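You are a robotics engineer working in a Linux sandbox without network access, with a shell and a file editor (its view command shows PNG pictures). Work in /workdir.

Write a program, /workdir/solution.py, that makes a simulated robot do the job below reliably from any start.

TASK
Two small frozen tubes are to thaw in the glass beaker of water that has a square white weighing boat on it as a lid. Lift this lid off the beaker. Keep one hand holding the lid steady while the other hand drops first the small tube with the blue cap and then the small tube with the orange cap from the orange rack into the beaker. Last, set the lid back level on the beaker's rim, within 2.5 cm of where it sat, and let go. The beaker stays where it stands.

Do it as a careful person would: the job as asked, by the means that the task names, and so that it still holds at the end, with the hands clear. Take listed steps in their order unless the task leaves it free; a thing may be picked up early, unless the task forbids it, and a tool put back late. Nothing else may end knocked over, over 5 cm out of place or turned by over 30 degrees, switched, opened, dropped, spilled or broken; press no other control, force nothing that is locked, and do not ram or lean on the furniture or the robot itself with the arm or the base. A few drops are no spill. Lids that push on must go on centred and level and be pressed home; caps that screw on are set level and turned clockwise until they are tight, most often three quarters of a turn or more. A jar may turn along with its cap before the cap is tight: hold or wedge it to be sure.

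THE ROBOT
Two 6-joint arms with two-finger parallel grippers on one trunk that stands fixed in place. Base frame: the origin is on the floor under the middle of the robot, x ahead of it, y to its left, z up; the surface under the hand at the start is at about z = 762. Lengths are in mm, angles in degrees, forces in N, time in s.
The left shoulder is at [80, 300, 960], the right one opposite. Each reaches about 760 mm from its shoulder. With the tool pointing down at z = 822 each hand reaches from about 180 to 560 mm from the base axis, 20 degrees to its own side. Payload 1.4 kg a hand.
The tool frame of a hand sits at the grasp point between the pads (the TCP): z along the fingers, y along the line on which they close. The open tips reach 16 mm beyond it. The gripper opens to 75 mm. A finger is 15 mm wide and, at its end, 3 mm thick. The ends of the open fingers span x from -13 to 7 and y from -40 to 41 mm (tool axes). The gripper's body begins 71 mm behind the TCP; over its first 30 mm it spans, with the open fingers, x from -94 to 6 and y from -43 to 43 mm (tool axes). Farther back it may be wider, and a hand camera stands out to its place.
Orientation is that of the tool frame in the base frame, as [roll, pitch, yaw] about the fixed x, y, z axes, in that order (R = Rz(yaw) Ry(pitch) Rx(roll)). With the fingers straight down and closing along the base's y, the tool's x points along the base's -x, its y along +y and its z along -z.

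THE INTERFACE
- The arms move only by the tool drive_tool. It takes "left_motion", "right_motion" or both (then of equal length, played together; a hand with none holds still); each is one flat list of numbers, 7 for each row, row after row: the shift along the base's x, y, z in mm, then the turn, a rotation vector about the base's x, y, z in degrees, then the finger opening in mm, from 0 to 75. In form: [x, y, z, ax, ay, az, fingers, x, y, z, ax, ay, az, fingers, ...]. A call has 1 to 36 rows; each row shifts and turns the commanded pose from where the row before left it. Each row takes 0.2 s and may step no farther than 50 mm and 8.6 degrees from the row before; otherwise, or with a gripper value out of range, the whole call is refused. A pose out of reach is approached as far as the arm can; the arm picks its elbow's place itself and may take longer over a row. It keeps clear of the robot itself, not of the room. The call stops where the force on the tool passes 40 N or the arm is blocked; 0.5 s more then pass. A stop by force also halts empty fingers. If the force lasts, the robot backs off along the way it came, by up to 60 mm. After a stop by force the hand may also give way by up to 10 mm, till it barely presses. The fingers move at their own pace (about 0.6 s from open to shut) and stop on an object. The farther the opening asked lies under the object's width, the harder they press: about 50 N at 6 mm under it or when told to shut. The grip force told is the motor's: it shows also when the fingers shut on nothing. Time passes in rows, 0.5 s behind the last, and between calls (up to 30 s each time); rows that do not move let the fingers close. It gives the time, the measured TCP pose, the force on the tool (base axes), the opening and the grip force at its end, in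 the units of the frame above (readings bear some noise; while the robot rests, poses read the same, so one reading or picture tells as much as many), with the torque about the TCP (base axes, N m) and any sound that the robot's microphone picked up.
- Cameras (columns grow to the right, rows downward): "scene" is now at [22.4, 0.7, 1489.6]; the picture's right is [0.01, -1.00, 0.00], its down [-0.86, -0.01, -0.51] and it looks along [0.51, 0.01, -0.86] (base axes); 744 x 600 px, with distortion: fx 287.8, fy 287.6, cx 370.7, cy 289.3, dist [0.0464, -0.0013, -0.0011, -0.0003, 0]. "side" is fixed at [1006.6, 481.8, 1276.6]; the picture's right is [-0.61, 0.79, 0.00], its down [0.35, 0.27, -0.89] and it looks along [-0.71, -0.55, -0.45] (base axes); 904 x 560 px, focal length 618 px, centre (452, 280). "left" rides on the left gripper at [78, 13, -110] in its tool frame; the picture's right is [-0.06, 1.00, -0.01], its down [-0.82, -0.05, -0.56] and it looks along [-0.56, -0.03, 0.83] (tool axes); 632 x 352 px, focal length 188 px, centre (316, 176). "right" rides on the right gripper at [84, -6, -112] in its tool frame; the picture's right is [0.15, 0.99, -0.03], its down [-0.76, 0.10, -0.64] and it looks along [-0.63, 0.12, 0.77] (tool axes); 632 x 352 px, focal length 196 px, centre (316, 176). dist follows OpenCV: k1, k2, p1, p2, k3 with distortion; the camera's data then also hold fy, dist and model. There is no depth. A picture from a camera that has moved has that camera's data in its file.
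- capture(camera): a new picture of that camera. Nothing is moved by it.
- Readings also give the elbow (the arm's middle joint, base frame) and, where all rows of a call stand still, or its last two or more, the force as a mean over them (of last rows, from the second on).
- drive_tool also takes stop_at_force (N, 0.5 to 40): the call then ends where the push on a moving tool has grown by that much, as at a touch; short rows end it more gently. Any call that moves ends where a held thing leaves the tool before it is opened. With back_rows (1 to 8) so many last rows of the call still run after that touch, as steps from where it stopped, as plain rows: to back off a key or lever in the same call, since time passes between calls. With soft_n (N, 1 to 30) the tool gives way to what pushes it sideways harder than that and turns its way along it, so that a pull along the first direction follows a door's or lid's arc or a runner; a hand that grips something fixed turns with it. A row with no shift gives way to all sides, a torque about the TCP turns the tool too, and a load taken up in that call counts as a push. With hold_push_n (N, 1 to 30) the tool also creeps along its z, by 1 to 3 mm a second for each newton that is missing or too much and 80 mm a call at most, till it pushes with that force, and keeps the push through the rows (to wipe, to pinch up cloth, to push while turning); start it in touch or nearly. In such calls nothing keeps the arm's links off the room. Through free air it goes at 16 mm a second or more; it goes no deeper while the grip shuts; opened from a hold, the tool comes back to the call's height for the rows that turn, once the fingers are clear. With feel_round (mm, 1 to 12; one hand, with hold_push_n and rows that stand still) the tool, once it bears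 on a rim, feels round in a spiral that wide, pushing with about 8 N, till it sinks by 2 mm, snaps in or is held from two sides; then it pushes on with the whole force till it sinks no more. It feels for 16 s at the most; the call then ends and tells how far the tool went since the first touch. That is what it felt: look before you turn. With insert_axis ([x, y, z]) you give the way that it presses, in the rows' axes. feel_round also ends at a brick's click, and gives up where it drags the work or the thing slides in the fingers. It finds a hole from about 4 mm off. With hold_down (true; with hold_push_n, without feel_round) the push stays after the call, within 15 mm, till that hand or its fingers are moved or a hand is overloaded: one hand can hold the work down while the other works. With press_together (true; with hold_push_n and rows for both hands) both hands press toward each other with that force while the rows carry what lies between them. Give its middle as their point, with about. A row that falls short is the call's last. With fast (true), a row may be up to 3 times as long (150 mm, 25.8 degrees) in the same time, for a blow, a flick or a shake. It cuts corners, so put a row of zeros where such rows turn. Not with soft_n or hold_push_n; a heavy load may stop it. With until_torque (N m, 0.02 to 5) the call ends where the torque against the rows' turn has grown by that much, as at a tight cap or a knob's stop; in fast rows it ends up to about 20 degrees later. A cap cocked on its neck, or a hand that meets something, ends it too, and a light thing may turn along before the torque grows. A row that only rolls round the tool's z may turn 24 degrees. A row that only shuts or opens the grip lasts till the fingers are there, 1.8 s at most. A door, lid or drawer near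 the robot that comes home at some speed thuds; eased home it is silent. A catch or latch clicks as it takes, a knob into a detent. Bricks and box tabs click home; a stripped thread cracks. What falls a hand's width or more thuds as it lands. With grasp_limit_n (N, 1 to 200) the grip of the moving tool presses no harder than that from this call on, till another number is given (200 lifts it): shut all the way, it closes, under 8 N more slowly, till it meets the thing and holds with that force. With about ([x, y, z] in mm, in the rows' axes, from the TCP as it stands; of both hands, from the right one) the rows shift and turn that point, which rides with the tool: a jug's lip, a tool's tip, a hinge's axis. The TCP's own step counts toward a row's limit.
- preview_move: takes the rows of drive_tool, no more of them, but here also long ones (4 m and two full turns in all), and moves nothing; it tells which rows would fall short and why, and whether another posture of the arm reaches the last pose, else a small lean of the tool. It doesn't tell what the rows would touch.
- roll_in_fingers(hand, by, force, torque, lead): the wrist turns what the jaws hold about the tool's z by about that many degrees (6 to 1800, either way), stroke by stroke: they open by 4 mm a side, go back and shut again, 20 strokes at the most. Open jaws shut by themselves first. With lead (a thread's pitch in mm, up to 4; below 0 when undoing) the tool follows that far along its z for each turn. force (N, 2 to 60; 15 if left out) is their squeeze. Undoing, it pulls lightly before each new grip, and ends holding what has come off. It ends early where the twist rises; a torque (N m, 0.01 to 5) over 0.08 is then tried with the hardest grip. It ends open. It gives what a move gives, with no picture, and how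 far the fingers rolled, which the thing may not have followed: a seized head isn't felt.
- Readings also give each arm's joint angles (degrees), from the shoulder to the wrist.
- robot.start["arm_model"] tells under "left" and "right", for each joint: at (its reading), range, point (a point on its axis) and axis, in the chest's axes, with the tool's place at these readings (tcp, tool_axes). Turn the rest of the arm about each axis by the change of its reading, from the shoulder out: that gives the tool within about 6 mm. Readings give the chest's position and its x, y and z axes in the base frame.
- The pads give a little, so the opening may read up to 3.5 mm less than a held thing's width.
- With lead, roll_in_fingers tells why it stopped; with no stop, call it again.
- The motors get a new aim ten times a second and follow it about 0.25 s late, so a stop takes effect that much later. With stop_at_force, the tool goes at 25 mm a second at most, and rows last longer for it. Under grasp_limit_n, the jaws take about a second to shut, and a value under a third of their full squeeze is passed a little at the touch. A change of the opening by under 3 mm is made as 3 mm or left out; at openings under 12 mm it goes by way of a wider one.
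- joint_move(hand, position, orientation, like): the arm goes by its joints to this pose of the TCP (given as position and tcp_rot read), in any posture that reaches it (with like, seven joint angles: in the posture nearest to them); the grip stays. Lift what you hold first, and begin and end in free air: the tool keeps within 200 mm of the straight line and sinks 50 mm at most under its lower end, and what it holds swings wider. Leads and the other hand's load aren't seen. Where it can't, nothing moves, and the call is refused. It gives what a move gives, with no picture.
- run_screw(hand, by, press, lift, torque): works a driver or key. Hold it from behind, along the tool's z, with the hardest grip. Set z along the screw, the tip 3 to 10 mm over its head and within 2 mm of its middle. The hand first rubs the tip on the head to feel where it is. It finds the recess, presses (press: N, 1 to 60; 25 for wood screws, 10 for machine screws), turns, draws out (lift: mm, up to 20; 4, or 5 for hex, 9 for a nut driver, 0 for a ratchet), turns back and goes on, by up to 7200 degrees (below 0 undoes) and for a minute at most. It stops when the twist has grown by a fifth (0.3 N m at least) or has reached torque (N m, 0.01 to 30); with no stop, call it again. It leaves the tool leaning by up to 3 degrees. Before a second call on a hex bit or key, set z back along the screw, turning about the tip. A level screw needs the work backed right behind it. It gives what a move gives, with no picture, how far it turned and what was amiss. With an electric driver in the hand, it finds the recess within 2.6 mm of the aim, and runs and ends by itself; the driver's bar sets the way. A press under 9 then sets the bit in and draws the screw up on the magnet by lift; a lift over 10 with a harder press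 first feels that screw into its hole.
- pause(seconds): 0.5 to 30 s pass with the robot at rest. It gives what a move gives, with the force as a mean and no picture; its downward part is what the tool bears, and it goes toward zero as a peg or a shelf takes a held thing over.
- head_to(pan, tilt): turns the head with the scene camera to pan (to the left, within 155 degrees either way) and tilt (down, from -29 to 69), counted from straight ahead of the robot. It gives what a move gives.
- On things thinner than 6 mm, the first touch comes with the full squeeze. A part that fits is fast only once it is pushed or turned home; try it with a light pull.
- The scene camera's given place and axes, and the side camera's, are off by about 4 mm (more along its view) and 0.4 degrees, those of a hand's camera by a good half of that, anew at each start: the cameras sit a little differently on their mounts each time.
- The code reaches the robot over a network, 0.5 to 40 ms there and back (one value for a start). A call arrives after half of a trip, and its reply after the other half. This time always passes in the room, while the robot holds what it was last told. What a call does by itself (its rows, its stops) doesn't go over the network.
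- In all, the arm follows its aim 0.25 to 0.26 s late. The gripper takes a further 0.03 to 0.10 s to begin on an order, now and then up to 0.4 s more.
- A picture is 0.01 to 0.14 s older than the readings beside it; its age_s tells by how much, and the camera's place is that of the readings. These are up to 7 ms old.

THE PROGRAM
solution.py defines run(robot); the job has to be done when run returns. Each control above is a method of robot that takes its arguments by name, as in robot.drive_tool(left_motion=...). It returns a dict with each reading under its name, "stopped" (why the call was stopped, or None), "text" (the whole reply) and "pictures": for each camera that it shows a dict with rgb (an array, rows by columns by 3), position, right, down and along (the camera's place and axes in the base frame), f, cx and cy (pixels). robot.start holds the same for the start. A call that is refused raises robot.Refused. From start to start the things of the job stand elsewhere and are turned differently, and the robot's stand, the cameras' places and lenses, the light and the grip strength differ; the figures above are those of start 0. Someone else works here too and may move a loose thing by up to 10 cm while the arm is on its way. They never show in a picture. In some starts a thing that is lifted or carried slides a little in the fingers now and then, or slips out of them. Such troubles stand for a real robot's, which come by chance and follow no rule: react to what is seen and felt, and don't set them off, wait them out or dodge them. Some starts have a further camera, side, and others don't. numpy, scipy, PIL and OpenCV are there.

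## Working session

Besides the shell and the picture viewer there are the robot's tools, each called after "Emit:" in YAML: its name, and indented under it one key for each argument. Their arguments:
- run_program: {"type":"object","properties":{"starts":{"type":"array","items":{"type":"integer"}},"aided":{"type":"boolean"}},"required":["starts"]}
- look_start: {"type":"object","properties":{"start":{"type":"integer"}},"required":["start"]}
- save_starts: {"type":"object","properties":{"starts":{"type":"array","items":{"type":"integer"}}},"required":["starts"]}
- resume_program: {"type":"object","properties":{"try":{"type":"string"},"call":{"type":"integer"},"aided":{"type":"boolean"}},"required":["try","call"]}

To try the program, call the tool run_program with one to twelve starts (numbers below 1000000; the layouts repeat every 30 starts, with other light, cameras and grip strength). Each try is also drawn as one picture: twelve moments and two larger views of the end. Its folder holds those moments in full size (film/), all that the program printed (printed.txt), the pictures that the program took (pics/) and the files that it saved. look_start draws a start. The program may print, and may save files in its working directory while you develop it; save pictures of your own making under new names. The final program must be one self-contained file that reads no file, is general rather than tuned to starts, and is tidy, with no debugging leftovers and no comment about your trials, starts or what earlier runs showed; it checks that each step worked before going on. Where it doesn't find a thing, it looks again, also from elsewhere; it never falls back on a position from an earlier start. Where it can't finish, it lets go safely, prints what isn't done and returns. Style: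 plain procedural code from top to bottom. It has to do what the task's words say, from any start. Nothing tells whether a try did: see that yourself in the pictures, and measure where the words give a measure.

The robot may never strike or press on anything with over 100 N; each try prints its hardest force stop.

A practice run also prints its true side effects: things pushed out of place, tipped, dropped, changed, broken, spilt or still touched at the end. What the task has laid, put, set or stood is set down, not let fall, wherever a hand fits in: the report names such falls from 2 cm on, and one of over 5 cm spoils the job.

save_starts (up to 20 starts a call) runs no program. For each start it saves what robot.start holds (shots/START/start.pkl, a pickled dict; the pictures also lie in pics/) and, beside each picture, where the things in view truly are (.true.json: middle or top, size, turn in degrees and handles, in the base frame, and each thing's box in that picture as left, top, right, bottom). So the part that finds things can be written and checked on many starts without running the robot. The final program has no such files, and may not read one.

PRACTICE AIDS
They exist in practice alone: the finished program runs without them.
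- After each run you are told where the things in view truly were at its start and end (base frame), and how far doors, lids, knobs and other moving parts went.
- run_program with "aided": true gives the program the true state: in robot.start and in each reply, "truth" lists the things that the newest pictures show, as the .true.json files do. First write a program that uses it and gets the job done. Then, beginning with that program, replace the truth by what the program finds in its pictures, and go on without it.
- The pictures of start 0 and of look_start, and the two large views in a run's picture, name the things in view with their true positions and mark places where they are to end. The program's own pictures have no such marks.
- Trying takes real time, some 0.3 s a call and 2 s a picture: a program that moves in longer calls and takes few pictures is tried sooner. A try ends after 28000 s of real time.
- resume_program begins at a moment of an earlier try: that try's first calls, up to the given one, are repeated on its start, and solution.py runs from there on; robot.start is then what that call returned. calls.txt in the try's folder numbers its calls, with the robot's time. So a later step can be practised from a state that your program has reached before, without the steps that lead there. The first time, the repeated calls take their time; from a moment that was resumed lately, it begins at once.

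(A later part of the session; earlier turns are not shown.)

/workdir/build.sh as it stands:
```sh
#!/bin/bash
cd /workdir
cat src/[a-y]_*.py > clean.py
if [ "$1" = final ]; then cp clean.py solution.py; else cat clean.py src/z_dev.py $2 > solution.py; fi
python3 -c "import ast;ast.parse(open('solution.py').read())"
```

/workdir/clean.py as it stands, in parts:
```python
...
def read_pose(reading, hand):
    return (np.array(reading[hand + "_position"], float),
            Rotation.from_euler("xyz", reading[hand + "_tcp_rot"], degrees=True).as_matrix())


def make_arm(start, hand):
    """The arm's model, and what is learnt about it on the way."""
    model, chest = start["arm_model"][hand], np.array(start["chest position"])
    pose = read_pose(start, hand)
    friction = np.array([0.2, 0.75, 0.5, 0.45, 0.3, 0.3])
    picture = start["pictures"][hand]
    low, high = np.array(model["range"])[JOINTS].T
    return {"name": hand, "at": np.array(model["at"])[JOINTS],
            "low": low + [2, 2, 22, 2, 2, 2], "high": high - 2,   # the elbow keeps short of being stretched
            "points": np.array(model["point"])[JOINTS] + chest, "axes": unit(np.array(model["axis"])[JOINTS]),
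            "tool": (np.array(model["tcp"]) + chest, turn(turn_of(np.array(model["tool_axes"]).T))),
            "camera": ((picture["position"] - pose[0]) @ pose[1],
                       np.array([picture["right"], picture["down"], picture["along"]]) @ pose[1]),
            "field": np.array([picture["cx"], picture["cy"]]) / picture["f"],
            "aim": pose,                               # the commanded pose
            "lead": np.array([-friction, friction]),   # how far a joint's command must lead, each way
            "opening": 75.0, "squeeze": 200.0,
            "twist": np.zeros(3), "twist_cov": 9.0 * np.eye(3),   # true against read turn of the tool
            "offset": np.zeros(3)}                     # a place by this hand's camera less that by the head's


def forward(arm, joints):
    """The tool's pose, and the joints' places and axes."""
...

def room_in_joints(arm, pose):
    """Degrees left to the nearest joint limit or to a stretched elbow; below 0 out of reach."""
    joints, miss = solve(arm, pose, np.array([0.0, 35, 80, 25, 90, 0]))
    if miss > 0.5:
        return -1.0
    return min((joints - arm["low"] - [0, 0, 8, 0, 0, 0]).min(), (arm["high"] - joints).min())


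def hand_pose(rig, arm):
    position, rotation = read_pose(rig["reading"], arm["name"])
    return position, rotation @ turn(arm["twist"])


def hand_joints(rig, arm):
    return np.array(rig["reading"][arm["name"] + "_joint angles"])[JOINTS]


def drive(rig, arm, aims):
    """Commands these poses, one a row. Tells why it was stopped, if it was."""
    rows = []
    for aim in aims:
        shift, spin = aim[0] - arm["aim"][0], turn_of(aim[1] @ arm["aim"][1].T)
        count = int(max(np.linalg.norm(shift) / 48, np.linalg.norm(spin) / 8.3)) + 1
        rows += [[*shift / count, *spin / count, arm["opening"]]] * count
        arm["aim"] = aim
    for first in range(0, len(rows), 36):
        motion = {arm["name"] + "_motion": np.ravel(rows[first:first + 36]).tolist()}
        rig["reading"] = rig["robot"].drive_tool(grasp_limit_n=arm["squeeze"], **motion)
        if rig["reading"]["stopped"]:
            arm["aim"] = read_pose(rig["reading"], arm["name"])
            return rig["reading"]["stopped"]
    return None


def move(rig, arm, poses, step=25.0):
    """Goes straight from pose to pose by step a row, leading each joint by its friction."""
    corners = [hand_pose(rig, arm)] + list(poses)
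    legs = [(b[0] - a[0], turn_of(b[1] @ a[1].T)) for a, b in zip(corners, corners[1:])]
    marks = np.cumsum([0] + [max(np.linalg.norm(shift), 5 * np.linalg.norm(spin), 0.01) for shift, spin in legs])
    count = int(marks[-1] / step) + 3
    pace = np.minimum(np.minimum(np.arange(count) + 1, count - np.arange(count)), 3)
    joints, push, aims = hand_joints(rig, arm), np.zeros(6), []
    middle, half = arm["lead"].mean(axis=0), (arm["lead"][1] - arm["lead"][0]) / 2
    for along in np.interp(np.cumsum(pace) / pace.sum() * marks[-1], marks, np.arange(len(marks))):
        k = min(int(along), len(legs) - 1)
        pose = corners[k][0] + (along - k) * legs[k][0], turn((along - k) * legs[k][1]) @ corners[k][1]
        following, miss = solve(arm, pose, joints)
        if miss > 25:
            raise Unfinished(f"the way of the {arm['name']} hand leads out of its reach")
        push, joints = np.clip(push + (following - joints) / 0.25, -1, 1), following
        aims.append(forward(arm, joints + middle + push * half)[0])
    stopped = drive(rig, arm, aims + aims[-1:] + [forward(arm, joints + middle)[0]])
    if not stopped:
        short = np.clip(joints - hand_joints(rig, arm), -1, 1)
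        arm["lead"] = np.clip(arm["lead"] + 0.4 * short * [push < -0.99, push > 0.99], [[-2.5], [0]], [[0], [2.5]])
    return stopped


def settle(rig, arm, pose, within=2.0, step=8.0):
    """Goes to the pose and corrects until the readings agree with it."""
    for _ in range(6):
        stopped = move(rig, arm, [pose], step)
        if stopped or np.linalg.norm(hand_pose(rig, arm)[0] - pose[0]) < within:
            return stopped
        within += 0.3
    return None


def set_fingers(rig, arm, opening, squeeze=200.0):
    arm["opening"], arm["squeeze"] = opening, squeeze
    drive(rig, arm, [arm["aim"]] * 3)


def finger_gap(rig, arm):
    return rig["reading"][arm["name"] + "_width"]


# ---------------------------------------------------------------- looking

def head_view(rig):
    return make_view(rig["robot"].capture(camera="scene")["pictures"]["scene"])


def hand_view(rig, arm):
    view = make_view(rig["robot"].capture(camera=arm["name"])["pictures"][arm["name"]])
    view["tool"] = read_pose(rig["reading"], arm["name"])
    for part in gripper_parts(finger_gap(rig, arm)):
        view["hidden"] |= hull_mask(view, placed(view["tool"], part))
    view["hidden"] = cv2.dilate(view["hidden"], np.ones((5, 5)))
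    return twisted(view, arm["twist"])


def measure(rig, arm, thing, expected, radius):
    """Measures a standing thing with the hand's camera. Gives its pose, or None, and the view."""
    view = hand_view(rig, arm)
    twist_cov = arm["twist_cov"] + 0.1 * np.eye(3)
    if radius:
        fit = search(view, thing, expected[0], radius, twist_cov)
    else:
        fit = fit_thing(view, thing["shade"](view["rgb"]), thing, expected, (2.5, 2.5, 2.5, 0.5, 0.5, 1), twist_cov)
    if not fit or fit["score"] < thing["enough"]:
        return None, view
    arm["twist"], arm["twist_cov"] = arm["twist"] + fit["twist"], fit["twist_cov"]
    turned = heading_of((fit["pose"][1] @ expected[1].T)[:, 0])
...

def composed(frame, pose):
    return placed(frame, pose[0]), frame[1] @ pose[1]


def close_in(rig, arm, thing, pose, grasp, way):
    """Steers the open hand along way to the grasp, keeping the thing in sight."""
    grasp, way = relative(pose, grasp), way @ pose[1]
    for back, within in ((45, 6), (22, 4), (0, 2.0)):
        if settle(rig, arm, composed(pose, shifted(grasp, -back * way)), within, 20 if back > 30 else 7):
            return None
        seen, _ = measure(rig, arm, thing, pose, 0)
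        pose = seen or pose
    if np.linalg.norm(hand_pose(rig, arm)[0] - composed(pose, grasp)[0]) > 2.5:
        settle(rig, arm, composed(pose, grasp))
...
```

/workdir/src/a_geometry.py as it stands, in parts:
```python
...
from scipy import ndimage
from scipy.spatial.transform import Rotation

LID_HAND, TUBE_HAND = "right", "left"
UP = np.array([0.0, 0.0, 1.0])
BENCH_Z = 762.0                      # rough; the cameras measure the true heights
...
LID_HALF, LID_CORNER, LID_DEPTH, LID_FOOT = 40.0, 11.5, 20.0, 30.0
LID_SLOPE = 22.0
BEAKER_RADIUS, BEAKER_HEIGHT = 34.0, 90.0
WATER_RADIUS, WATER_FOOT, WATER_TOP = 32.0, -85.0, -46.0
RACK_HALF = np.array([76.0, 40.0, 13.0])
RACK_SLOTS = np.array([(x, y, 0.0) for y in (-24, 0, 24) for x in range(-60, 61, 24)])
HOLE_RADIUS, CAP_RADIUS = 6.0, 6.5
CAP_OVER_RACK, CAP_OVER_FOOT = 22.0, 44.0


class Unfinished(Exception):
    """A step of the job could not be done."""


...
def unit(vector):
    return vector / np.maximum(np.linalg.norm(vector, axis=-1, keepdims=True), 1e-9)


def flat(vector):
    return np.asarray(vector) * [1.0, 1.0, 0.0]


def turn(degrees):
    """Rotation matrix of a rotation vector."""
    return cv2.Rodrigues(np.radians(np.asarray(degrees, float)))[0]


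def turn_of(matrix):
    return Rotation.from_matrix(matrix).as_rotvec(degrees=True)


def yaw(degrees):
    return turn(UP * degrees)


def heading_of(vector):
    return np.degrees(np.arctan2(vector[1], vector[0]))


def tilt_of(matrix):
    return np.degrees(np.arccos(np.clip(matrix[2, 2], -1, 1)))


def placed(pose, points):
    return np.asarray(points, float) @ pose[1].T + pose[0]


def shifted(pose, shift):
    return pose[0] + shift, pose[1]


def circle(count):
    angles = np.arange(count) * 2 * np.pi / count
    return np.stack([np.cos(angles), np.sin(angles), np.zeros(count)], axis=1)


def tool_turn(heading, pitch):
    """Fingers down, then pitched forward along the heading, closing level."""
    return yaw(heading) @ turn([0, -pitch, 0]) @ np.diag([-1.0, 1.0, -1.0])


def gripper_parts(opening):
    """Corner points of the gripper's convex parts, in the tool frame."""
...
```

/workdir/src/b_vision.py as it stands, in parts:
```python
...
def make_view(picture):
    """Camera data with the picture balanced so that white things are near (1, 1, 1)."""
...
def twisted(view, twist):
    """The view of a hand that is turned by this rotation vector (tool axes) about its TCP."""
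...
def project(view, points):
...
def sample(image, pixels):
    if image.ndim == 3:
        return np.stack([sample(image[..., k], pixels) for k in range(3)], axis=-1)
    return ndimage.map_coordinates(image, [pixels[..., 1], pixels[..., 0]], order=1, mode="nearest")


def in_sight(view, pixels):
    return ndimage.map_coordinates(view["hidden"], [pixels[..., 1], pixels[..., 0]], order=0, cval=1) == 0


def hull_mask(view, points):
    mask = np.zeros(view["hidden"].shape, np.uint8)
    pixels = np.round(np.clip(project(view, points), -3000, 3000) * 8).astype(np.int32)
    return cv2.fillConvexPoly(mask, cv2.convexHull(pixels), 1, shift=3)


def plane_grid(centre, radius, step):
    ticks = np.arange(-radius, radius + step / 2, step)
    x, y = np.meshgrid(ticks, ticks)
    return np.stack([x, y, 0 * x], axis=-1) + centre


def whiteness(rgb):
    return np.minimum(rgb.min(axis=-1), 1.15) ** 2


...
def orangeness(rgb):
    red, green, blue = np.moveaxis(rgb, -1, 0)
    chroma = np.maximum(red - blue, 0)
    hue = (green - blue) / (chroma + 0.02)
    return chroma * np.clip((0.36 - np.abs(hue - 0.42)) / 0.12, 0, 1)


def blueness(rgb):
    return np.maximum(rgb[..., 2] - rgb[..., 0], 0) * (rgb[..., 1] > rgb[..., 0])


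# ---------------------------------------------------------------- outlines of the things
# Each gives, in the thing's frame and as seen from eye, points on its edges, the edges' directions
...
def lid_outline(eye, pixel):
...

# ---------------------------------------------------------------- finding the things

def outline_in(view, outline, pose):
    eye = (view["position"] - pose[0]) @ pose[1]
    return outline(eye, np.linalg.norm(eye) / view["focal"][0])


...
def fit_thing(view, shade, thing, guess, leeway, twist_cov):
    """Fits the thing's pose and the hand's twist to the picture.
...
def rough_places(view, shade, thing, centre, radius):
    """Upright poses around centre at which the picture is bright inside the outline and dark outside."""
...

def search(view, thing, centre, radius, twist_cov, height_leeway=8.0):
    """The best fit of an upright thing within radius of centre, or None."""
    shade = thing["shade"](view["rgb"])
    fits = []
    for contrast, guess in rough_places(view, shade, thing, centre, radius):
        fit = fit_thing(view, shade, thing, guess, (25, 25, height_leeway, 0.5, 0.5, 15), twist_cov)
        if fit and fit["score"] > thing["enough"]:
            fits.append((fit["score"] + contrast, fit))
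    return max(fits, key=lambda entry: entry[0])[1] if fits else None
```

```bash
cd /workdir && cp -r src src_v1 && python3 - <<'E'
p='src/a_geometry.py'; s=open(p).read()
s=s.replace('''class Unfinished(Exception):
    """A step of the job could not be done."""''','''class Setback(Exception):
    """A step did not work out; the job goes on with a new look at how things stand."""''')
s=s.replace("from scipy.spatial.transform","from scipy.spatial.distance import cdist\nfrom scipy.spatial.transform")
s=s.replace('''CAP_OVER_RACK, CAP_OVER_FOOT = 22.0, 44.0
''','''CAP_OVER_RACK, CAP_OVER_FOOT = 22.0, 44.0   # a tube's frame is at the middle of its cap

SQUEEZE = 15.0                       # N
LID_GAP, TUBE_GAP = (1.0, 6.0), (7.0, 15.0)   # finger openings that tell of a good hold
LIFT = 30.0                          # the lid is carried this high over its seat
ATTEMPTS = 10
''')
s=s.replace('''def circle(count):''','''def composed(frame, pose):
    return placed(frame, pose[0]), frame[1] @ pose[1]


def relative(frame, pose):
    return (pose[0] - frame[0]) @ frame[1], frame[1].T @ pose[1]


def distance(first, second):
    return np.linalg.norm(first - second, axis=-1)


def circle(count):''')
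s=s.replace('''def tool_turn(''','''def cylinder(radius, low, high):
    """Points on an upright cylinder."""
    return np.vstack([circle(12) * radius + z * UP for z in np.linspace(low, high, 3)])


def tool_turn(''')
open(p,'w').write(s)

p='src/b_vision.py'; s=open(p).read()
a=s.index('def blueness'); b=s.index('# ---------------------------------------------------------------- outlines')
s=s[:a]+'''def tint(rgb, colour):
    """How much of a cap's colour shows: near 1 for the bare cap, a third or more under water."""
    amount = orangeness(rgb) if colour == "orange" else 3.5 * (rgb[..., 2] - rgb[..., :2].max(axis=-1))
    return np.clip(amount / (rgb.max(axis=-1) + 0.15), 0, 1)


'''+s[b:]
s=s.replace('''def plane_grid(''','''def colours_within(view, points):
    return view["rgb"][hull_mask(view, points) > view["hidden"]]


def plane_grid(''')
a=s.index('LID = {'); b=s.index('# ---------------------------------------------------------------- finding')
s=s[:a]+'''# period: the turn after which it looks the same. heights: where its frame may lie over the bench.
# viewing: how far under its frame a hand has to see it, and from how high. by_head, by_hand: the least fit.
LID = {"name": "lid", "shade": whiteness, "coarse": lid_outline, "fine": lid_outline, "period": 90,
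       "heights": (110, 80, 50, 20), "viewing": (0, 65), "by_head": 0.8, "by_hand": 0.62}
RACK = {"name": "rack", "shade": orangeness, "coarse": box_outline, "fine": rack_outline, "period": 180,
        "heights": (26,), "viewing": (26, 112), "by_head": 0.6, "by_hand": 0.45}
BEAKER = {"name": "beaker", "shade": paleness, "coarse": beaker_outline, "fine": beaker_outline, "period": 1,
          "heights": (90,), "viewing": (90, 75), "by_head": 0.7, "by_hand": 0.35}


'''+s[b:]
a=s.index('def search(')
s=s[:a]+'''def search(view, thing, centres, radius, twist_cov, height_leeway, tilt_leeway=0.5):
    """The best fit of the thing within radius of one of the centres, or None."""
    shade, enough = thing["shade"](view["rgb"]), thing["by_head" if view["tool"] is None else "by_hand"]
    fits = []
    for centre in centres:
        for contrast, guess in rough_places(view, shade, thing, centre, radius):
            fit = fit_thing(view, shade, thing, guess, (25, 25, height_leeway, tilt_leeway, tilt_leeway, 15), twist_cov)
            if fit and fit["score"] > enough:
                fits.append((-fit["score"] - contrast, fit))
    return cheapest(fits)


def read_rack(view, rack):
    """The caps that stand in the rack, as (place, colour)."""
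    caps, view = [], dict(view, hidden=view["hidden"].copy())
    for cap in sorted(placed(rack, RACK_SLOTS + CAP_OVER_RACK * UP), key=lambda p: distance(p, view["position"])):
        top = hull_mask(view, cap + cylinder(CAP_RADIUS, -4.5, 4.5))
        body = colours_within(dict(view, hidden=view["hidden"] | top), cap + cylinder(4.0, -19, -6))
        core = colours_within(view, cap + cylinder(4.5, -3, 3))
        if len(body) > 3 and len(core) > 3 and np.mean(body.min(axis=1) > 0.55 * body.max(axis=1)) > 0.6:
            caps.append((cap, np.median(core, axis=0)))
            view["hidden"] |= hull_mask(view, cap + cylinder(CAP_RADIUS + 1, -CAP_OVER_RACK, 5.5))
    return caps


def shows_cap_in_water(view, beaker, colour):
    colours = colours_within(view, beaker + cylinder(WATER_RADIUS, WATER_FOOT, WATER_TOP))
    pixel = distance(beaker + WATER_TOP * UP, view["position"]) / view["focal"][0]
    return np.sum(tint(colours, colour) > 0.28) >= max(20 / pixel ** 2, 2)


'''
open(p,'w').write(s)
p='src/a_geometry.py'; s=open(p).read()
s=s.replace('''def circle(count):''','''def cheapest(options):
    """Of (cost, item) pairs the item that costs least, or None."""
    return min(options, key=lambda option: option[0])[1] if options else None


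def circle(count):''')
open(p,'w').write(s)

p='src/c_motion.py'; s=open(p).read()
s=s.replace("Unfinished","Setback")
s=s.replace('''            "opening": 75.0, "squeeze": 200.0,
''','''            "opening": 75.0,
            "load": None,                              # the held thing's pose in the tool frame
''')
s=s.replace('''            "offset": np.zeros(3)}                     # a place by this hand's camera less that by the head's''','''            "seen": {},                                # the things' poses by this hand's camera
            "offset": np.zeros(3)}                     # a place by this hand's camera less that by the head's''')
a=s.index('def drive('); b=s.index('def move(')
s=s[:a]+'''def finger_gap(rig, arm):
    return rig["reading"][arm["name"] + "_width"]


def holds(rig, arm):
    if finger_gap(rig, arm) < LID_GAP[0]:
        arm["load"] = None
    return arm["load"] is not None


def drive(rig, arm, aims):
    """Commands these poses, one a row."""
    rows, last = [], arm["aim"]
    for aim in aims:
        shift, spin = aim[0] - last[0], turn_of(aim[1] @ last[1].T)
        count = int(max(np.linalg.norm(shift) / 48, np.linalg.norm(spin) / 8.3)) + 1
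        rows += [[*shift / count, *spin / count, arm["opening"]]] * count
        last = aim
    for first in range(0, len(rows), 36):
        motion = {arm["name"] + "_motion": np.ravel(rows[first:first + 36]).tolist()}
        rig["reading"] = rig["robot"].drive_tool(grasp_limit_n=SQUEEZE, **motion)
        if rig["reading"]["stopped"]:
            arm["aim"] = read_pose(rig["reading"], arm["name"])
            raise Setback(rig["reading"]["stopped"])
    arm["aim"] = last
    if arm["load"] and not holds(rig, arm):
        raise Setback(f"the {arm['name']} hand lost what it held")


'''+s[b:]
a=s.index('    stopped = drive(rig, arm, aims + aims')
s=s[:a]+'''    drive(rig, arm, aims + aims[-1:] + [forward(arm, joints + middle)[0]])
    short = np.clip(joints - hand_joints(rig, arm), -1, 1)
    arm["lead"] = np.clip(arm["lead"] + 0.4 * short * [push < -0.99, push > 0.99], [[-2], [0]], [[0], [2]])


def settle(rig, arm, pose, within=2.0, step=8.0):
    """Goes to the pose and corrects until the readings agree with it."""
    for slack in np.arange(0, 2.5, 0.4):
        move(rig, arm, [pose], step)
        miss = distance(hand_pose(rig, arm)[0], pose[0])
        if miss < within + slack:
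            return
        if miss > within + 6 and slack > 0.5:
            raise Setback(f"the {arm['name']} hand stays {miss:.0f} mm from where it should go")


def set_fingers(rig, arm, opening):
    arm["opening"], arm["load"] = opening, None
    drive(rig, arm, [arm["aim"]] * 3)


def grip(rig, arm, pose, gap):
    """Shuts the fingers on the thing at this pose."""
    opening = arm["opening"]
    set_fingers(rig, arm, 0.0)
    if not gap[0] < finger_gap(rig, arm) < gap[1]:
        set_fingers(rig, arm, opening)
        raise Setback(f"the {arm['name']} hand got no good hold")
    arm["load"] = relative(hand_pose(rig, arm), pose)


'''
s=s.replace('''def room_in_joints(arm, pose):''','''def room_in_joints(arm, pose):''')
open(p,'w').write(s)
E
cat > src/d_looking.py <<'E'
# ---------------------------------------------------------------- looking

def head_view(rig, pan=0, tilt=54):
    if rig["head"] != (pan, tilt):
        rig["reading"], rig["head"] = rig["robot"].head_to(pan=pan, tilt=tilt), (pan, tilt)
    return make_view(rig["robot"].capture(camera="scene")["pictures"]["scene"])


def hand_view(rig, arm):
    view = make_view(rig["robot"].capture(camera=arm["name"])["pictures"][arm["name"]])
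    view["tool"] = read_pose(rig["reading"], arm["name"])
    for part in gripper_parts(finger_gap(rig, arm)):
        view["hidden"] |= hull_mask(view, placed(view["tool"], part))
    view["hidden"] = cv2.dilate(view["hidden"], np.ones((5, 5)))
    return twisted(view, arm["twist"])


def survey(rig, thing):
    """Finds the thing with the head's camera, at first anywhere, later on around its last place."""
    last = rig["seen"].get(thing["name"])
    centre, radius = (flat(last[0]), 330 if thing is LID else 150) if last else (np.array([540.0, 0, 0]), 480)
    heights = thing["heights"] if last else thing["heights"][:1]
    for pan, tilt in ((0, 54), (20, 50), (-20, 50)):
        view = head_view(rig, pan, tilt)
        fit = search(view, thing, [centre + (BENCH_Z + height) * UP for height in heights], radius, np.eye(3), 0.1)
        if fit:
            rig["seen"][thing["name"]] = fit["pose"][0], yaw(heading_of(fit["pose"][1][:, 0]))
            rig["missing"].discard(thing["name"])
            for arm in (rig["holder"], rig["dropper"]):
                arm["seen"].pop(thing["name"], None)
            return
    raise Setback(f"the {thing['name']} is nowhere to be seen")


def known_pose(rig, arm, thing):
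    return arm["seen"].get(thing["name"]) or shifted(rig["seen"][thing["name"]], arm["offset"])


def note_fit(rig, arm, thing, fit):
    """Takes what a hand's camera has measured for the thing's pose and the hand's twist."""
    if fit is None:
        rig["missing"].add(thing["name"])
        raise Setback(f"the {arm['name']} hand does not see the {thing['name']}")
    expected, (place, rotation) = known_pose(rig, arm, thing), fit["pose"]
    periods = round(heading_of((expected[1].T @ rotation)[:, 0]) / thing["period"])
    rotation = rotation @ yaw(-periods * thing["period"])
    if tilt_of(rotation) < 4:
        rotation = yaw(heading_of(rotation[:, 0]))
    if not arm["offset"].any() and distance(place, expected[0]) < 40:
        arm["offset"] = place - expected[0]
    if thing is not BEAKER:
        arm["twist"], arm["twist_cov"] = arm["twist"] + fit["twist"], fit["twist_cov"] + 0.1 * np.eye(3)
    arm["seen"][thing["name"]] = place, rotation
    return place, rotation


def measure(rig, arm, thing, view):
    """Finds a standing thing in a hand's view. Gives its pose, and the view as the hand is truly turned."""
    centres = [known_pose(rig, arm, thing)[0]]
    if thing is BEAKER:
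        fit = search(view, thing, centres, 35, 0.02 * np.eye(3), 1.5)
    elif thing is LID and rig["lid touched"]:
        fit = search(view, thing, centres, 70, arm["twist_cov"], 15, 10)
    else:
        fit = search(view, thing, centres, 125, arm["twist_cov"], 8)
    return note_fit(rig, arm, thing, fit), twisted(view, fit["twist"])


def track(rig, arm, thing, leeway):
    """Measures the thing again from closer by. Gives None if it is no longer there."""
    view, expected = hand_view(rig, arm), known_pose(rig, arm, thing)
    tilt_leeway = 2.0 if tilt_of(expected[1]) > 1 else 0.5
    fit = fit_thing(view, thing["shade"](view["rgb"]), thing, expected,
                    (leeway, leeway, 2.5, tilt_leeway, tilt_leeway, 1), arm["twist_cov"])
    if fit is None or fit["score"] < thing["by_hand"]:
        return None
    rival = search(view, thing, [expected[0]], 60, arm["twist_cov"], 2.5)
    if rival and rival["score"] > fit["score"] and distance(rival["pose"][0], fit["pose"][0]) > 15:
        return None
    return note_fit(rig, arm, thing, fit)


def look_at_held_lid(rig, arm):
    """Measures how the lid lies in the fingers. Gives the view with the lid blotted out."""
    view = hand_view(rig, arm)
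    shade, fits = whiteness(view["rgb"]), []
    for slip in (0, -12, 12, -25, 25, -40, 40):
        guess = composed(view["tool"], composed((np.zeros(3), turn([0, slip, 0])), arm["load"]))
        fit = fit_thing(view, shade, LID, guess, (3, 3, 3, 3, 3, 3), 1e-4 * np.eye(3))
        if fit and fit["score"] > LID["by_hand"]:
            fits.append((0.05 * (slip != 0) - fit["score"], relative(view["tool"], fit["pose"])))
    arm["load"] = cheapest(fits) or arm["load"]
    view["hidden"] |= hull_mask(view, placed(composed(view["tool"], arm["load"]), 1.06 * lid_points()))
    return view


E
cat > src/e_planning.py <<'E'
# ---------------------------------------------------------------- planning

def hand_points(arm, opening):
    """Points on the hand's surface, in the tool frame."""
    parts = gripper_parts(opening)
    between = [part[:4] * share + part[4:] * (1 - share) for part in parts for share in (0.25, 0.5, 0.75)]
    camera = arm["camera"][0] + np.array(list(itertools.product((-14, 14), repeat=3)))
    wrist = [circle(8) * radius + [x, 0, z] for x, z, radius in ((-44, -135, 35), (-65, -180, 55), (-50, -240, 50))]
    return np.vstack(parts + between + [camera] + wrist)


def lid_points():
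    rim = lid_outline(1000 * UP, 1.0)[0]
    return np.vstack([rim, rim * LID_FOOT / LID_HALF - LID_DEPTH * UP])


def tube_points():
    return cylinder(CAP_RADIUS, -CAP_OVER_FOOT, 5)


def clearance(rig, arm, points):
    """The least distance of these points from the bench, the beaker's wall and the filled rack."""
    beaker, rack = known_pose(rig, arm, BEAKER)[0], known_pose(rig, arm, RACK)
    out, up = np.linalg.norm(flat(points - beaker), axis=1), points[:, 2] - beaker[2]
    beyond = np.abs((points - rack[0]) @ rack[1]) - [RACK_HALF[0], RACK_HALF[1], CAP_OVER_RACK + 5]
    return min(np.hypot(out - BEAKER_RADIUS + 1, np.maximum(up, 0)).min(), up.min() + BEAKER_HEIGHT,
               np.linalg.norm(np.maximum(beyond, 0), axis=1).min())


def body_clearance(rig, arm, pose):
    """The clearance of the hand behind its fingertips."""
    points = hand_points(arm, 36)
    return clearance(rig, arm, placed(pose, points[points[:, 2] < -40]))


def outward_from(arm, place):
    return unit(flat(place - arm["points"][0]))


def reach_pose(arm, place, least_pitch):
    """The tool at this place, pitched no farther forward than the reach demands."""
    heading = heading_of(outward_from(arm, place))
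    poses = [(place, tool_turn(heading, pitch)) for pitch in np.arange(least_pitch, 92, 2.5)]
    return next((pose for pose in poses if room_in_joints(arm, pose) > 8), poses[-1])


def viewing_pose(arm, target, depth, height):
    """A pose this high over the target from which the hand's camera sees it down to this depth."""
    outward = outward_from(arm, target)
    for back in range(40, 260, 15):
        pose = reach_pose(arm, target - back * outward + height * UP, 15)
        local = arm["camera"][1] @ ((target - 45 * outward - depth * UP - pose[0]) @ pose[1] - arm["camera"][0])
        if np.all(np.abs(local[:2]) < 0.72 * arm["field"] * local[2]):
            break
    return pose


def swung(arm, pose, place):
    """The level pose that a thing has when the arm has swung it from pose to place."""
    swing = heading_of(outward_from(arm, place)) - heading_of(outward_from(arm, pose[0]))
    return place, yaw(heading_of(pose[1][:, 0]) + swing)


def carrying_pose(rig, arm, place):
    """The tool's pose that holds the lid level at this place."""
    tool = hand_pose(rig, arm)
    lid = composed(tool, arm["load"])
    return composed(swung(arm, lid, place), relative(lid, tool))


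def lid_seat(rig):
    return known_pose(rig, rig["holder"], BEAKER)[0] + LID_DEPTH * UP


def plan_lid_grasp(rig, arm, lid):
    """The pose that pinches the middle of one sloping wall, and the way down that wall."""
    lean, ahead, options = np.radians(LID_SLOPE + 1), outward_from(arm, lid[0]), []
    hovering = swung(arm, lid, lid_seat(rig) + LIFT * UP)
    for quarter, side, pitch in itertools.product(range(4), (1, -1), range(0, 71, 7)):
        outward = lid[1] @ yaw(90 * quarter)[:, 0]
        along, down = side * np.cross(lid[1][:, 2], outward), -np.sin(lean) * outward - np.cos(lean) * lid[1][:, 2]
        if along @ ahead < -0.3:
            continue
        sin, cos = np.sin(np.radians(pitch)), np.cos(np.radians(pitch))
        x, z = sin * down - cos * along, cos * down + sin * along
        place = lid[0] + (LID_HALF - 1.5) * outward + (14 - 5 * sin - 16 * cos) * down - 6 * sin * along
        pose = place, np.column_stack([x, np.cross(z, x), z])
        stations = pose, shifted(pose, -35 * down), composed(hovering, relative(lid, pose))
        room = min(room_in_joints(arm, station) for station in stations)
        free = min(body_clearance(rig, arm, station) for station in stations)
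        if room > 0 and free > 8:
            cost = 2 * max(20 - room, 0) + 3 * max(25 - free, 0) + abs(pitch - 7) + 25 * outward[1] - 15 * along @ ahead
            options.append((cost, (pose, down)))
    if not options:
        raise Setback("the lid lies where the hand cannot take it")
    return cheapest(options)


def clutter(rig, arm, place):
    """The share of the ground under this place that is not bare, dark bench."""
    pixels = project(rig["overview"], plane_grid(flat(place - arm["offset"]) + BENCH_Z * UP, 70, 7))
    return 1 - np.mean((sample(rig["overview"]["rgb"], pixels).max(axis=-1) < 0.3) & in_sight(rig["overview"], pixels))


def plan_lid_place(rig, arm):
    """Where to hold the lid: out of the other hand's way, and over bare bench if there is any."""
    hovering, other, options = lid_seat(rig) + LIFT * UP, rig["dropper"], []
    dropping = reach_pose(other, hovering, 50)
    taken = np.vstack([placed(shifted(dropping, rise * UP), hand_points(other, 75)) for rise in (-30, 30)])
    for bearing, away in itertools.product(range(-150, -14, 15), (130, 160, 190, 220)):
        place = hovering + away * yaw(bearing) @ outward_from(arm, hovering)
        tool = carrying_pose(rig, arm, place)
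        points = placed(tool, np.vstack([hand_points(arm, 0), placed(arm["load"], lid_points())]))
        if room_in_joints(arm, tool) > 0 and clearance(rig, arm, points) > 20:
            crowding = max(65 - cdist(points, taken).min(), 0)
            options.append((100 * clutter(rig, arm, place) + 4 * crowding + 0.1 * away, place))
    if not options:
        raise Setback("there is no room to hold the lid aside")
    return cheapest(options)


def plan_tube_grasp(rig, arm, cap):
    """The pose that takes a standing tube by its cap."""
    options = []
    for swerve, pitch in itertools.product((0, -15, 15, -30, 30, -45, 45), range(20, 71, 5)):
        rotation = tool_turn(heading_of(outward_from(arm, cap)) + swerve, pitch)
        pose = cap - rotation @ [-1, 0, 5], rotation
        room, free = room_in_joints(arm, shifted(pose, 45 * UP)), body_clearance(rig, arm, pose)
        if room > 0 and free > 5:
            options.append((abs(swerve) + abs(pitch - 35) + max(10 - room, 0) + 3 * max(18 - free, 0), pose))
    if not options:
        raise Setback("the tube stands where the hand cannot take it")
    return cheapest(options)


def plan_drop(rig, arm, beaker, sideways):
    """The poses over and in the beaker's mouth. The tube leans, so that it won't stay standing."""
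    outward, options = outward_from(arm, beaker), []
    points = np.vstack([hand_points(arm, 24), placed(arm["load"], tube_points())])
    for pitch in np.arange(20, 86, 2.5):
        rotation = tool_turn(heading_of(outward), pitch)
        place = beaker + sideways * np.cross(UP, outward) - rotation @ placed(arm["load"], -20 * UP)
        over = flat(place) + (beaker[2] + 70) * UP, rotation
        poses = [(place + rise * UP, rotation) for rise in range(0, 40, 3)]
        drop = next((pose for pose in poses if clearance(rig, arm, placed(pose, points)) > 10), None)
        if drop and room_in_joints(arm, over) > 0:
            upright = max(17 - tilt_of(rotation @ arm["load"][1]), 0)
            options.append((3 * upright + 0.5 * abs(pitch - 50) + distance(drop[0], place), (over, drop)))
    if not options:
        raise Setback("the beaker stands where the hand cannot reach it")
    return cheapest(options)


E
rm src/d_job.py; cat > src/f_job.py <<'E'
# ---------------------------------------------------------------- going to the things

def travel(rig, arm, goal):
    """Goes up clear of the things on the bench, then to the goal."""
    now = hand_pose(rig, arm)
    rise = max(min(goal[0][2], BENCH_Z + arm["offset"][2] + 170) - now[0][2], 0)
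    back = 0.4 * max(rise - 30, 0) * outward_from(arm, now[0])
    move(rig, arm, [shifted(now, min(rise, 30) * UP), shifted(now, rise * UP - back), goal], 18 if arm["load"] else 25)


def park(rig, arm):
    """Draws the hand up and back, out of the head camera's and the other hand's way."""
    heading = np.copysign(12, arm["points"][0][1])
    goal = flat(arm["points"][0]) + yaw(heading) @ [240, 0, BENCH_Z + 250], tool_turn(heading, 15)
    if distance(hand_pose(rig, arm)[0], goal[0]) > 20:
        travel(rig, arm, goal)


def clear_the_view(rig):
    park(rig, rig["dropper"])
    if holds(rig, rig["holder"]):
        hold_lid_aside(rig)
    else:
        park(rig, rig["holder"])


def find(rig, arm, thing):
    """Takes the hand to where it sees the thing well, and measures it from there."""
    if thing["name"] in rig["missing"]:
        clear_the_view(rig)
        survey(rig, thing)
    for _ in range(3):
        expected, (depth, height) = known_pose(rig, arm, thing)[0], thing["viewing"]
        height = max(height, known_pose(rig, arm, BEAKER)[0][2] + 48 - expected[2]) + 15 * (rig["setbacks"] % 3)
        travel(rig, arm, viewing_pose(arm, expected, depth, height))
        view = hand_view(rig, arm)
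        if arm["load"]:
            view["hidden"] |= hull_mask(view, placed(composed(view["tool"], arm["load"]), cylinder(10, -48, 6)))
        pose, view = measure(rig, arm, thing, view)
        if distance(pose[0], expected) < 40:
            return pose, view
    rig["missing"].add(thing["name"])
    raise Setback(f"the {thing['name']} does not stay in its place")


def close_in(rig, arm, thing, grasp, way):
    """Steers the open hand along way to the grasp, keeping the thing in sight. Gives the thing's pose."""
    pose = known_pose(rig, arm, thing)
    grasp, way = relative(pose, grasp), way @ pose[1]
    for back, within, step, leeway in ((45, 6, 20, 4), (22, 4, 7, 2.5), (0, 2, 7, 2.5)):
        settle(rig, arm, composed(pose, shifted(grasp, -back * way)), within, step)
        seen = track(rig, arm, thing, leeway)
        if seen is None:
            move(rig, arm, [composed(pose, shifted(grasp, -45 * way))], 8)
            raise Setback(f"the {thing['name']} is no longer where it was")
        pose = seen
    if distance(hand_pose(rig, arm)[0], composed(pose, grasp)[0]) > 2.5:
        settle(rig, arm, composed(pose, grasp))
    return pose


# ---------------------------------------------------------------- the steps of the job

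def look_around(rig):
    clear_the_view(rig)
    survey(rig, RACK)
    survey(rig, LID)
    rig["seen"]["beaker"] = shifted(rig["seen"]["lid"], -LID_DEPTH * UP)
    rig["overview"] = head_view(rig)


def take_lid(rig):
    """Picks the lid up from wherever it lies, and lifts it to the carrying height."""
    arm = rig["holder"]
    park(rig, rig["dropper"])
    arm["opening"] = 75.0
    lid, _ = find(rig, arm, LID)
    if not rig["lid touched"]:
        arm["seen"]["beaker"] = shifted(lid, -LID_DEPTH * UP)
    arm["opening"] = 32.0
    lid = close_in(rig, arm, LID, *plan_lid_grasp(rig, arm, lid))
    if not rig["lid touched"]:
        arm["seen"]["beaker"] = shifted(lid, -LID_DEPTH * UP)
    rig["lid touched"] = True
    grip(rig, arm, lid, LID_GAP)
    rig["missing"].add("lid")
    raised = shifted(hand_pose(rig, arm), 20 * UP)
    move(rig, arm, [raised, carrying_pose(rig, arm, flat(lid[0]) + (lid_seat(rig)[2] + LIFT) * UP)], 8)
    look_at_held_lid(rig, arm)


def hold_lid_aside(rig):
    arm = rig["holder"]
    if not holds(rig, arm):
        take_lid(rig)
    place = plan_lid_place(rig, arm)
    if distance(composed(hand_pose(rig, arm), arm["load"])[0], place) > 10:
        move(rig, arm, [carrying_pose(rig, arm, place)], 15)


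def take_tube(rig, colour):
    arm = rig["dropper"]
    arm["opening"] = 75.0
    rack, view = find(rig, arm, RACK)
    cap = cheapest([(-tint(rgb, colour), cap) for cap, rgb in read_rack(view, rack) if tint(rgb, colour) > 0.58])
    if cap is None:
        raise Setback(f"the tube with the {colour} cap is not in the rack")
    arm["opening"] = 36.0
    grasp = plan_tube_grasp(rig, arm, cap)
    rack_now = close_in(rig, arm, RACK, grasp, unit(0.4 * unit(flat(grasp[1][:, 2])) - UP))
    grip(rig, arm, composed(rack_now, relative(rack, (cap, np.eye(3)))), TUBE_GAP)
    move(rig, arm, [shifted(hand_pose(rig, arm), 40 * UP)], 8)


def drop_tube(rig, colour):
    arm = rig["dropper"]
    beaker = find(rig, arm, BEAKER)[0][0]
    over, drop = plan_drop(rig, arm, beaker, 5 if colour == "blue" else -5)
    settle(rig, arm, over, 7, 18)
    settle(rig, arm, drop, 4)
    water = colours_within(hand_view(rig, arm), beaker + cylinder(WATER_RADIUS, WATER_FOOT, WATER_TOP))
    if len(water) > 300 and np.mean(water.max(axis=1) > 0.25) < 0.6:
        raise Setback("the beaker is no longer under the tube")
    if not holds(rig, rig["holder"]):
        raise Setback("the lid is no longer in the hand")
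    set_fingers(rig, arm, 24.0)
    move(rig, arm, [over], 15)


def lies_in_beaker(rig, colour):
    arm = rig["dropper"]
    arm["opening"] = 75.0
    beaker = known_pose(rig, arm, BEAKER)[0]
    for height in (75, 130):
        travel(rig, arm, viewing_pose(arm, beaker, BEAKER_HEIGHT, height))
        if shows_cap_in_water(hand_view(rig, arm), beaker, colour):
            return True
    clear_the_view(rig)
    survey(rig, BEAKER)
    return shows_cap_in_water(head_view(rig), rig["seen"]["beaker"][0], colour)


def transfer_tube(rig, colour):
    hold_lid_aside(rig)
    if not holds(rig, rig["dropper"]):
        take_tube(rig, colour)
    drop_tube(rig, colour)
    if not lies_in_beaker(rig, colour):
        raise Setback(f"the tube with the {colour} cap does not show in the beaker")


def put_lid_back(rig):
    arm = rig["holder"]
    park(rig, rig["dropper"])
    if not holds(rig, arm):
        take_lid(rig)
    if "beaker" in rig["missing"]:
        clear_the_view(rig)
        survey(rig, BEAKER)
    for _ in range(3):
        seat = lid_seat(rig)
        settle(rig, arm, carrying_pose(rig, arm, seat + LIFT * UP), 5, 15)
        measure(rig, arm, BEAKER, look_at_held_lid(rig, arm))
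        if distance(flat(composed(hand_pose(rig, arm), arm["load"])[0]), flat(lid_seat(rig))) < 10:
            break
    seat = seat + flat(lid_seat(rig) - seat) / 2
    settle(rig, arm, carrying_pose(rig, arm, seat + 10 * UP), 4)
    look_at_held_lid(rig, arm)
    settle(rig, arm, carrying_pose(rig, arm, seat))
    look_at_held_lid(rig, arm)
    tool = hand_pose(rig, arm)
    lid = composed(tool, arm["load"])
    if distance(lid[0], seat) > 8 or tilt_of(lid[1]) > 8:
        raise Setback("the lid does not come down level on the rim")
    set_fingers(rig, arm, 32.0)
    arm["seen"]["lid"] = lid
    rig["missing"].discard("lid")
    move(rig, arm, [shifted(tool, 42 * UP + 17 * unit(flat(tool[0] - lid[0])))], 8)
    arm["opening"] = 75.0
    lid, _ = find(rig, arm, LID)
    if distance(lid[0], seat) > 14 or tilt_of(lid[1]) > 6:
        raise Setback("the lid does not lie level on the rim")
    park(rig, arm)


def let_go(rig):
    pass


def run(robot):
    rig = {"robot": robot, "reading": robot.start, "head": None, "overview": None, "setbacks": 0,
           "holder": make_arm(robot.start, LID_HAND), "dropper": make_arm(robot.start, TUBE_HAND),
           "seen": {},           # the things' poses by the head's camera
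           "missing": set(),     # things that the head has to find anew before a hand goes for them
           "lid touched": False}
    tubes = ["blue", "orange"]
    while rig["setbacks"] < ATTEMPTS:
        try:
            if rig["overview"] is None:
                look_around(rig)
            while tubes:
                transfer_tube(rig, tubes[0])
                tubes.pop(0)
            put_lid_back(rig)
            print("Done: both tubes are in the beaker, and the lid is back on it.")
            return
        except (Setback, robot.Refused) as setback:
            print("Setback:", setback)
            rig["setbacks"] += 1
    let_go(rig)
    print("Not done:", *[f"the tube with the {colour} cap is not in the beaker;" for colour in tubes], "the lid is not back.")
E
cat > src/z_dev.py <<'E'


import pickle as _pickle, traceback as _tb
np.set_printoptions(precision=1,suppress=True,linewidth=220)
class _Log:
    def __init__(s,r): s.r=r; s.start=r.start; s.Refused=r.Refused; s.L=[('start',{},r.start)]
    def __getattr__(s,n):
        def f(**k):
            o=getattr(s.r,n)(**k); s.L.append((n,k,o))
            odd=[l for l in o['text'].split('\n') if not l.startswith(('t:','left_','right_','chest','head pan','taken','left joints','right joints','stops so far','stopped in'))]
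            if odd or o.get('stopped'): _say('  !!',o.get('stopped'),odd)
            return o
        return f
_G={}
def _say(*a):
    print(' '.join(' '.join(str(x) for x in (f"[{len(_G['r'].L)-1}]",)+a).split()).replace('[ ','['),file=_G['f'],flush=True)
def _wrap(name,after):
    fn=globals().get(name)
    if fn is None: return
    def w(*a,**k):
        r=fn(*a,**k); after(r,*a,**k); return r
    globals()[name]=w
def _ps(p): return f"{p[0]} y{heading_of(p[1][:,0]):.0f} t{tilt_of(p[1]):.0f}"
def _a_move(r,rig,arm,poses,*a,**k):
    n=arm['name']; _say('move',n,rig['reading']['t'],'to',poses[-1][0],'p',round(180-tilt_of(poses[-1][1])),'err',hand_pose(rig,arm)[0]-poses[-1][0],'w',finger_gap(rig,arm))
def _a_fit(r,view,shade,thing,guess,*a,**k):
    if r:
        v=twisted(view,r['twist']); r['uv']=project(v,placed(r['pose'],outline_in(v,thing['fine'],r['pose'])[0]))
        _G['fits'].append((len(_G['r'].L)-1,[thing['name'].upper()],r['score'],r['uv'],r['pose']))
def _scores(): return [round(f[2]*100) for f in _G['fits'] if f[0]==len(_G['r'].L)-1]
_wrap('move',_a_move); _wrap('fit_thing',_a_fit)
_wrap('note_fit',lambda r,rig,arm,thing,fit:_say('seen',arm['name'],thing['name'],_ps(fit['pose']),round(fit['score']*100),'tw',arm['twist'],_scores()))
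_wrap('survey',lambda r,rig,thing:_say('survey',thing['name'],_ps(rig['seen'][thing['name']]),_scores()))
_wrap('look_at_held_lid',lambda r,rig,arm:_say('held',_ps(composed(r['tool'],arm['load'])),arm['load'][0],_scores()))
_wrap('set_fingers',lambda r,rig,arm,*a,**k:_say('fingers',arm['name'],a,finger_gap(rig,arm),rig['reading'][arm['name']+'_gripper_force']))
_wrap('read_rack',lambda r,view,rack,*a:_say('caps',[(*np.round((c-rack[0])@rack[1])[:2].astype(int).tolist(),int(100*tint(k,'blue')),int(100*tint(k,'orange'))) for c,k in r]))
_wrap('shows_cap_in_water',lambda r,view,b,c:_say('in water',c,r))
_init=Setback.__init__
def _si(self,*a): _init(self,*a); _say('SETBACK',*a,_scores())
Setback.__init__=_si
_run=run
def run(robot):
    _G.update(r=_Log(robot),f=open('dev.txt','w'),fits=[])
    try: _run(_G['r'])
    except Exception: _say(_tb.format_exc()); print(_tb.format_exc()[-400:])
    _pickle.dump(_G['r'].L,open('log.pkl','wb')); _pickle.dump(_G['fits'],open('fits.pkl','wb'))
E
./build.sh; python3 -m pyflakes clean.py 2>&1 | head; wc -l clean.py
```

```text
python3.13: No module named pyflakes
1001 clean.py
```

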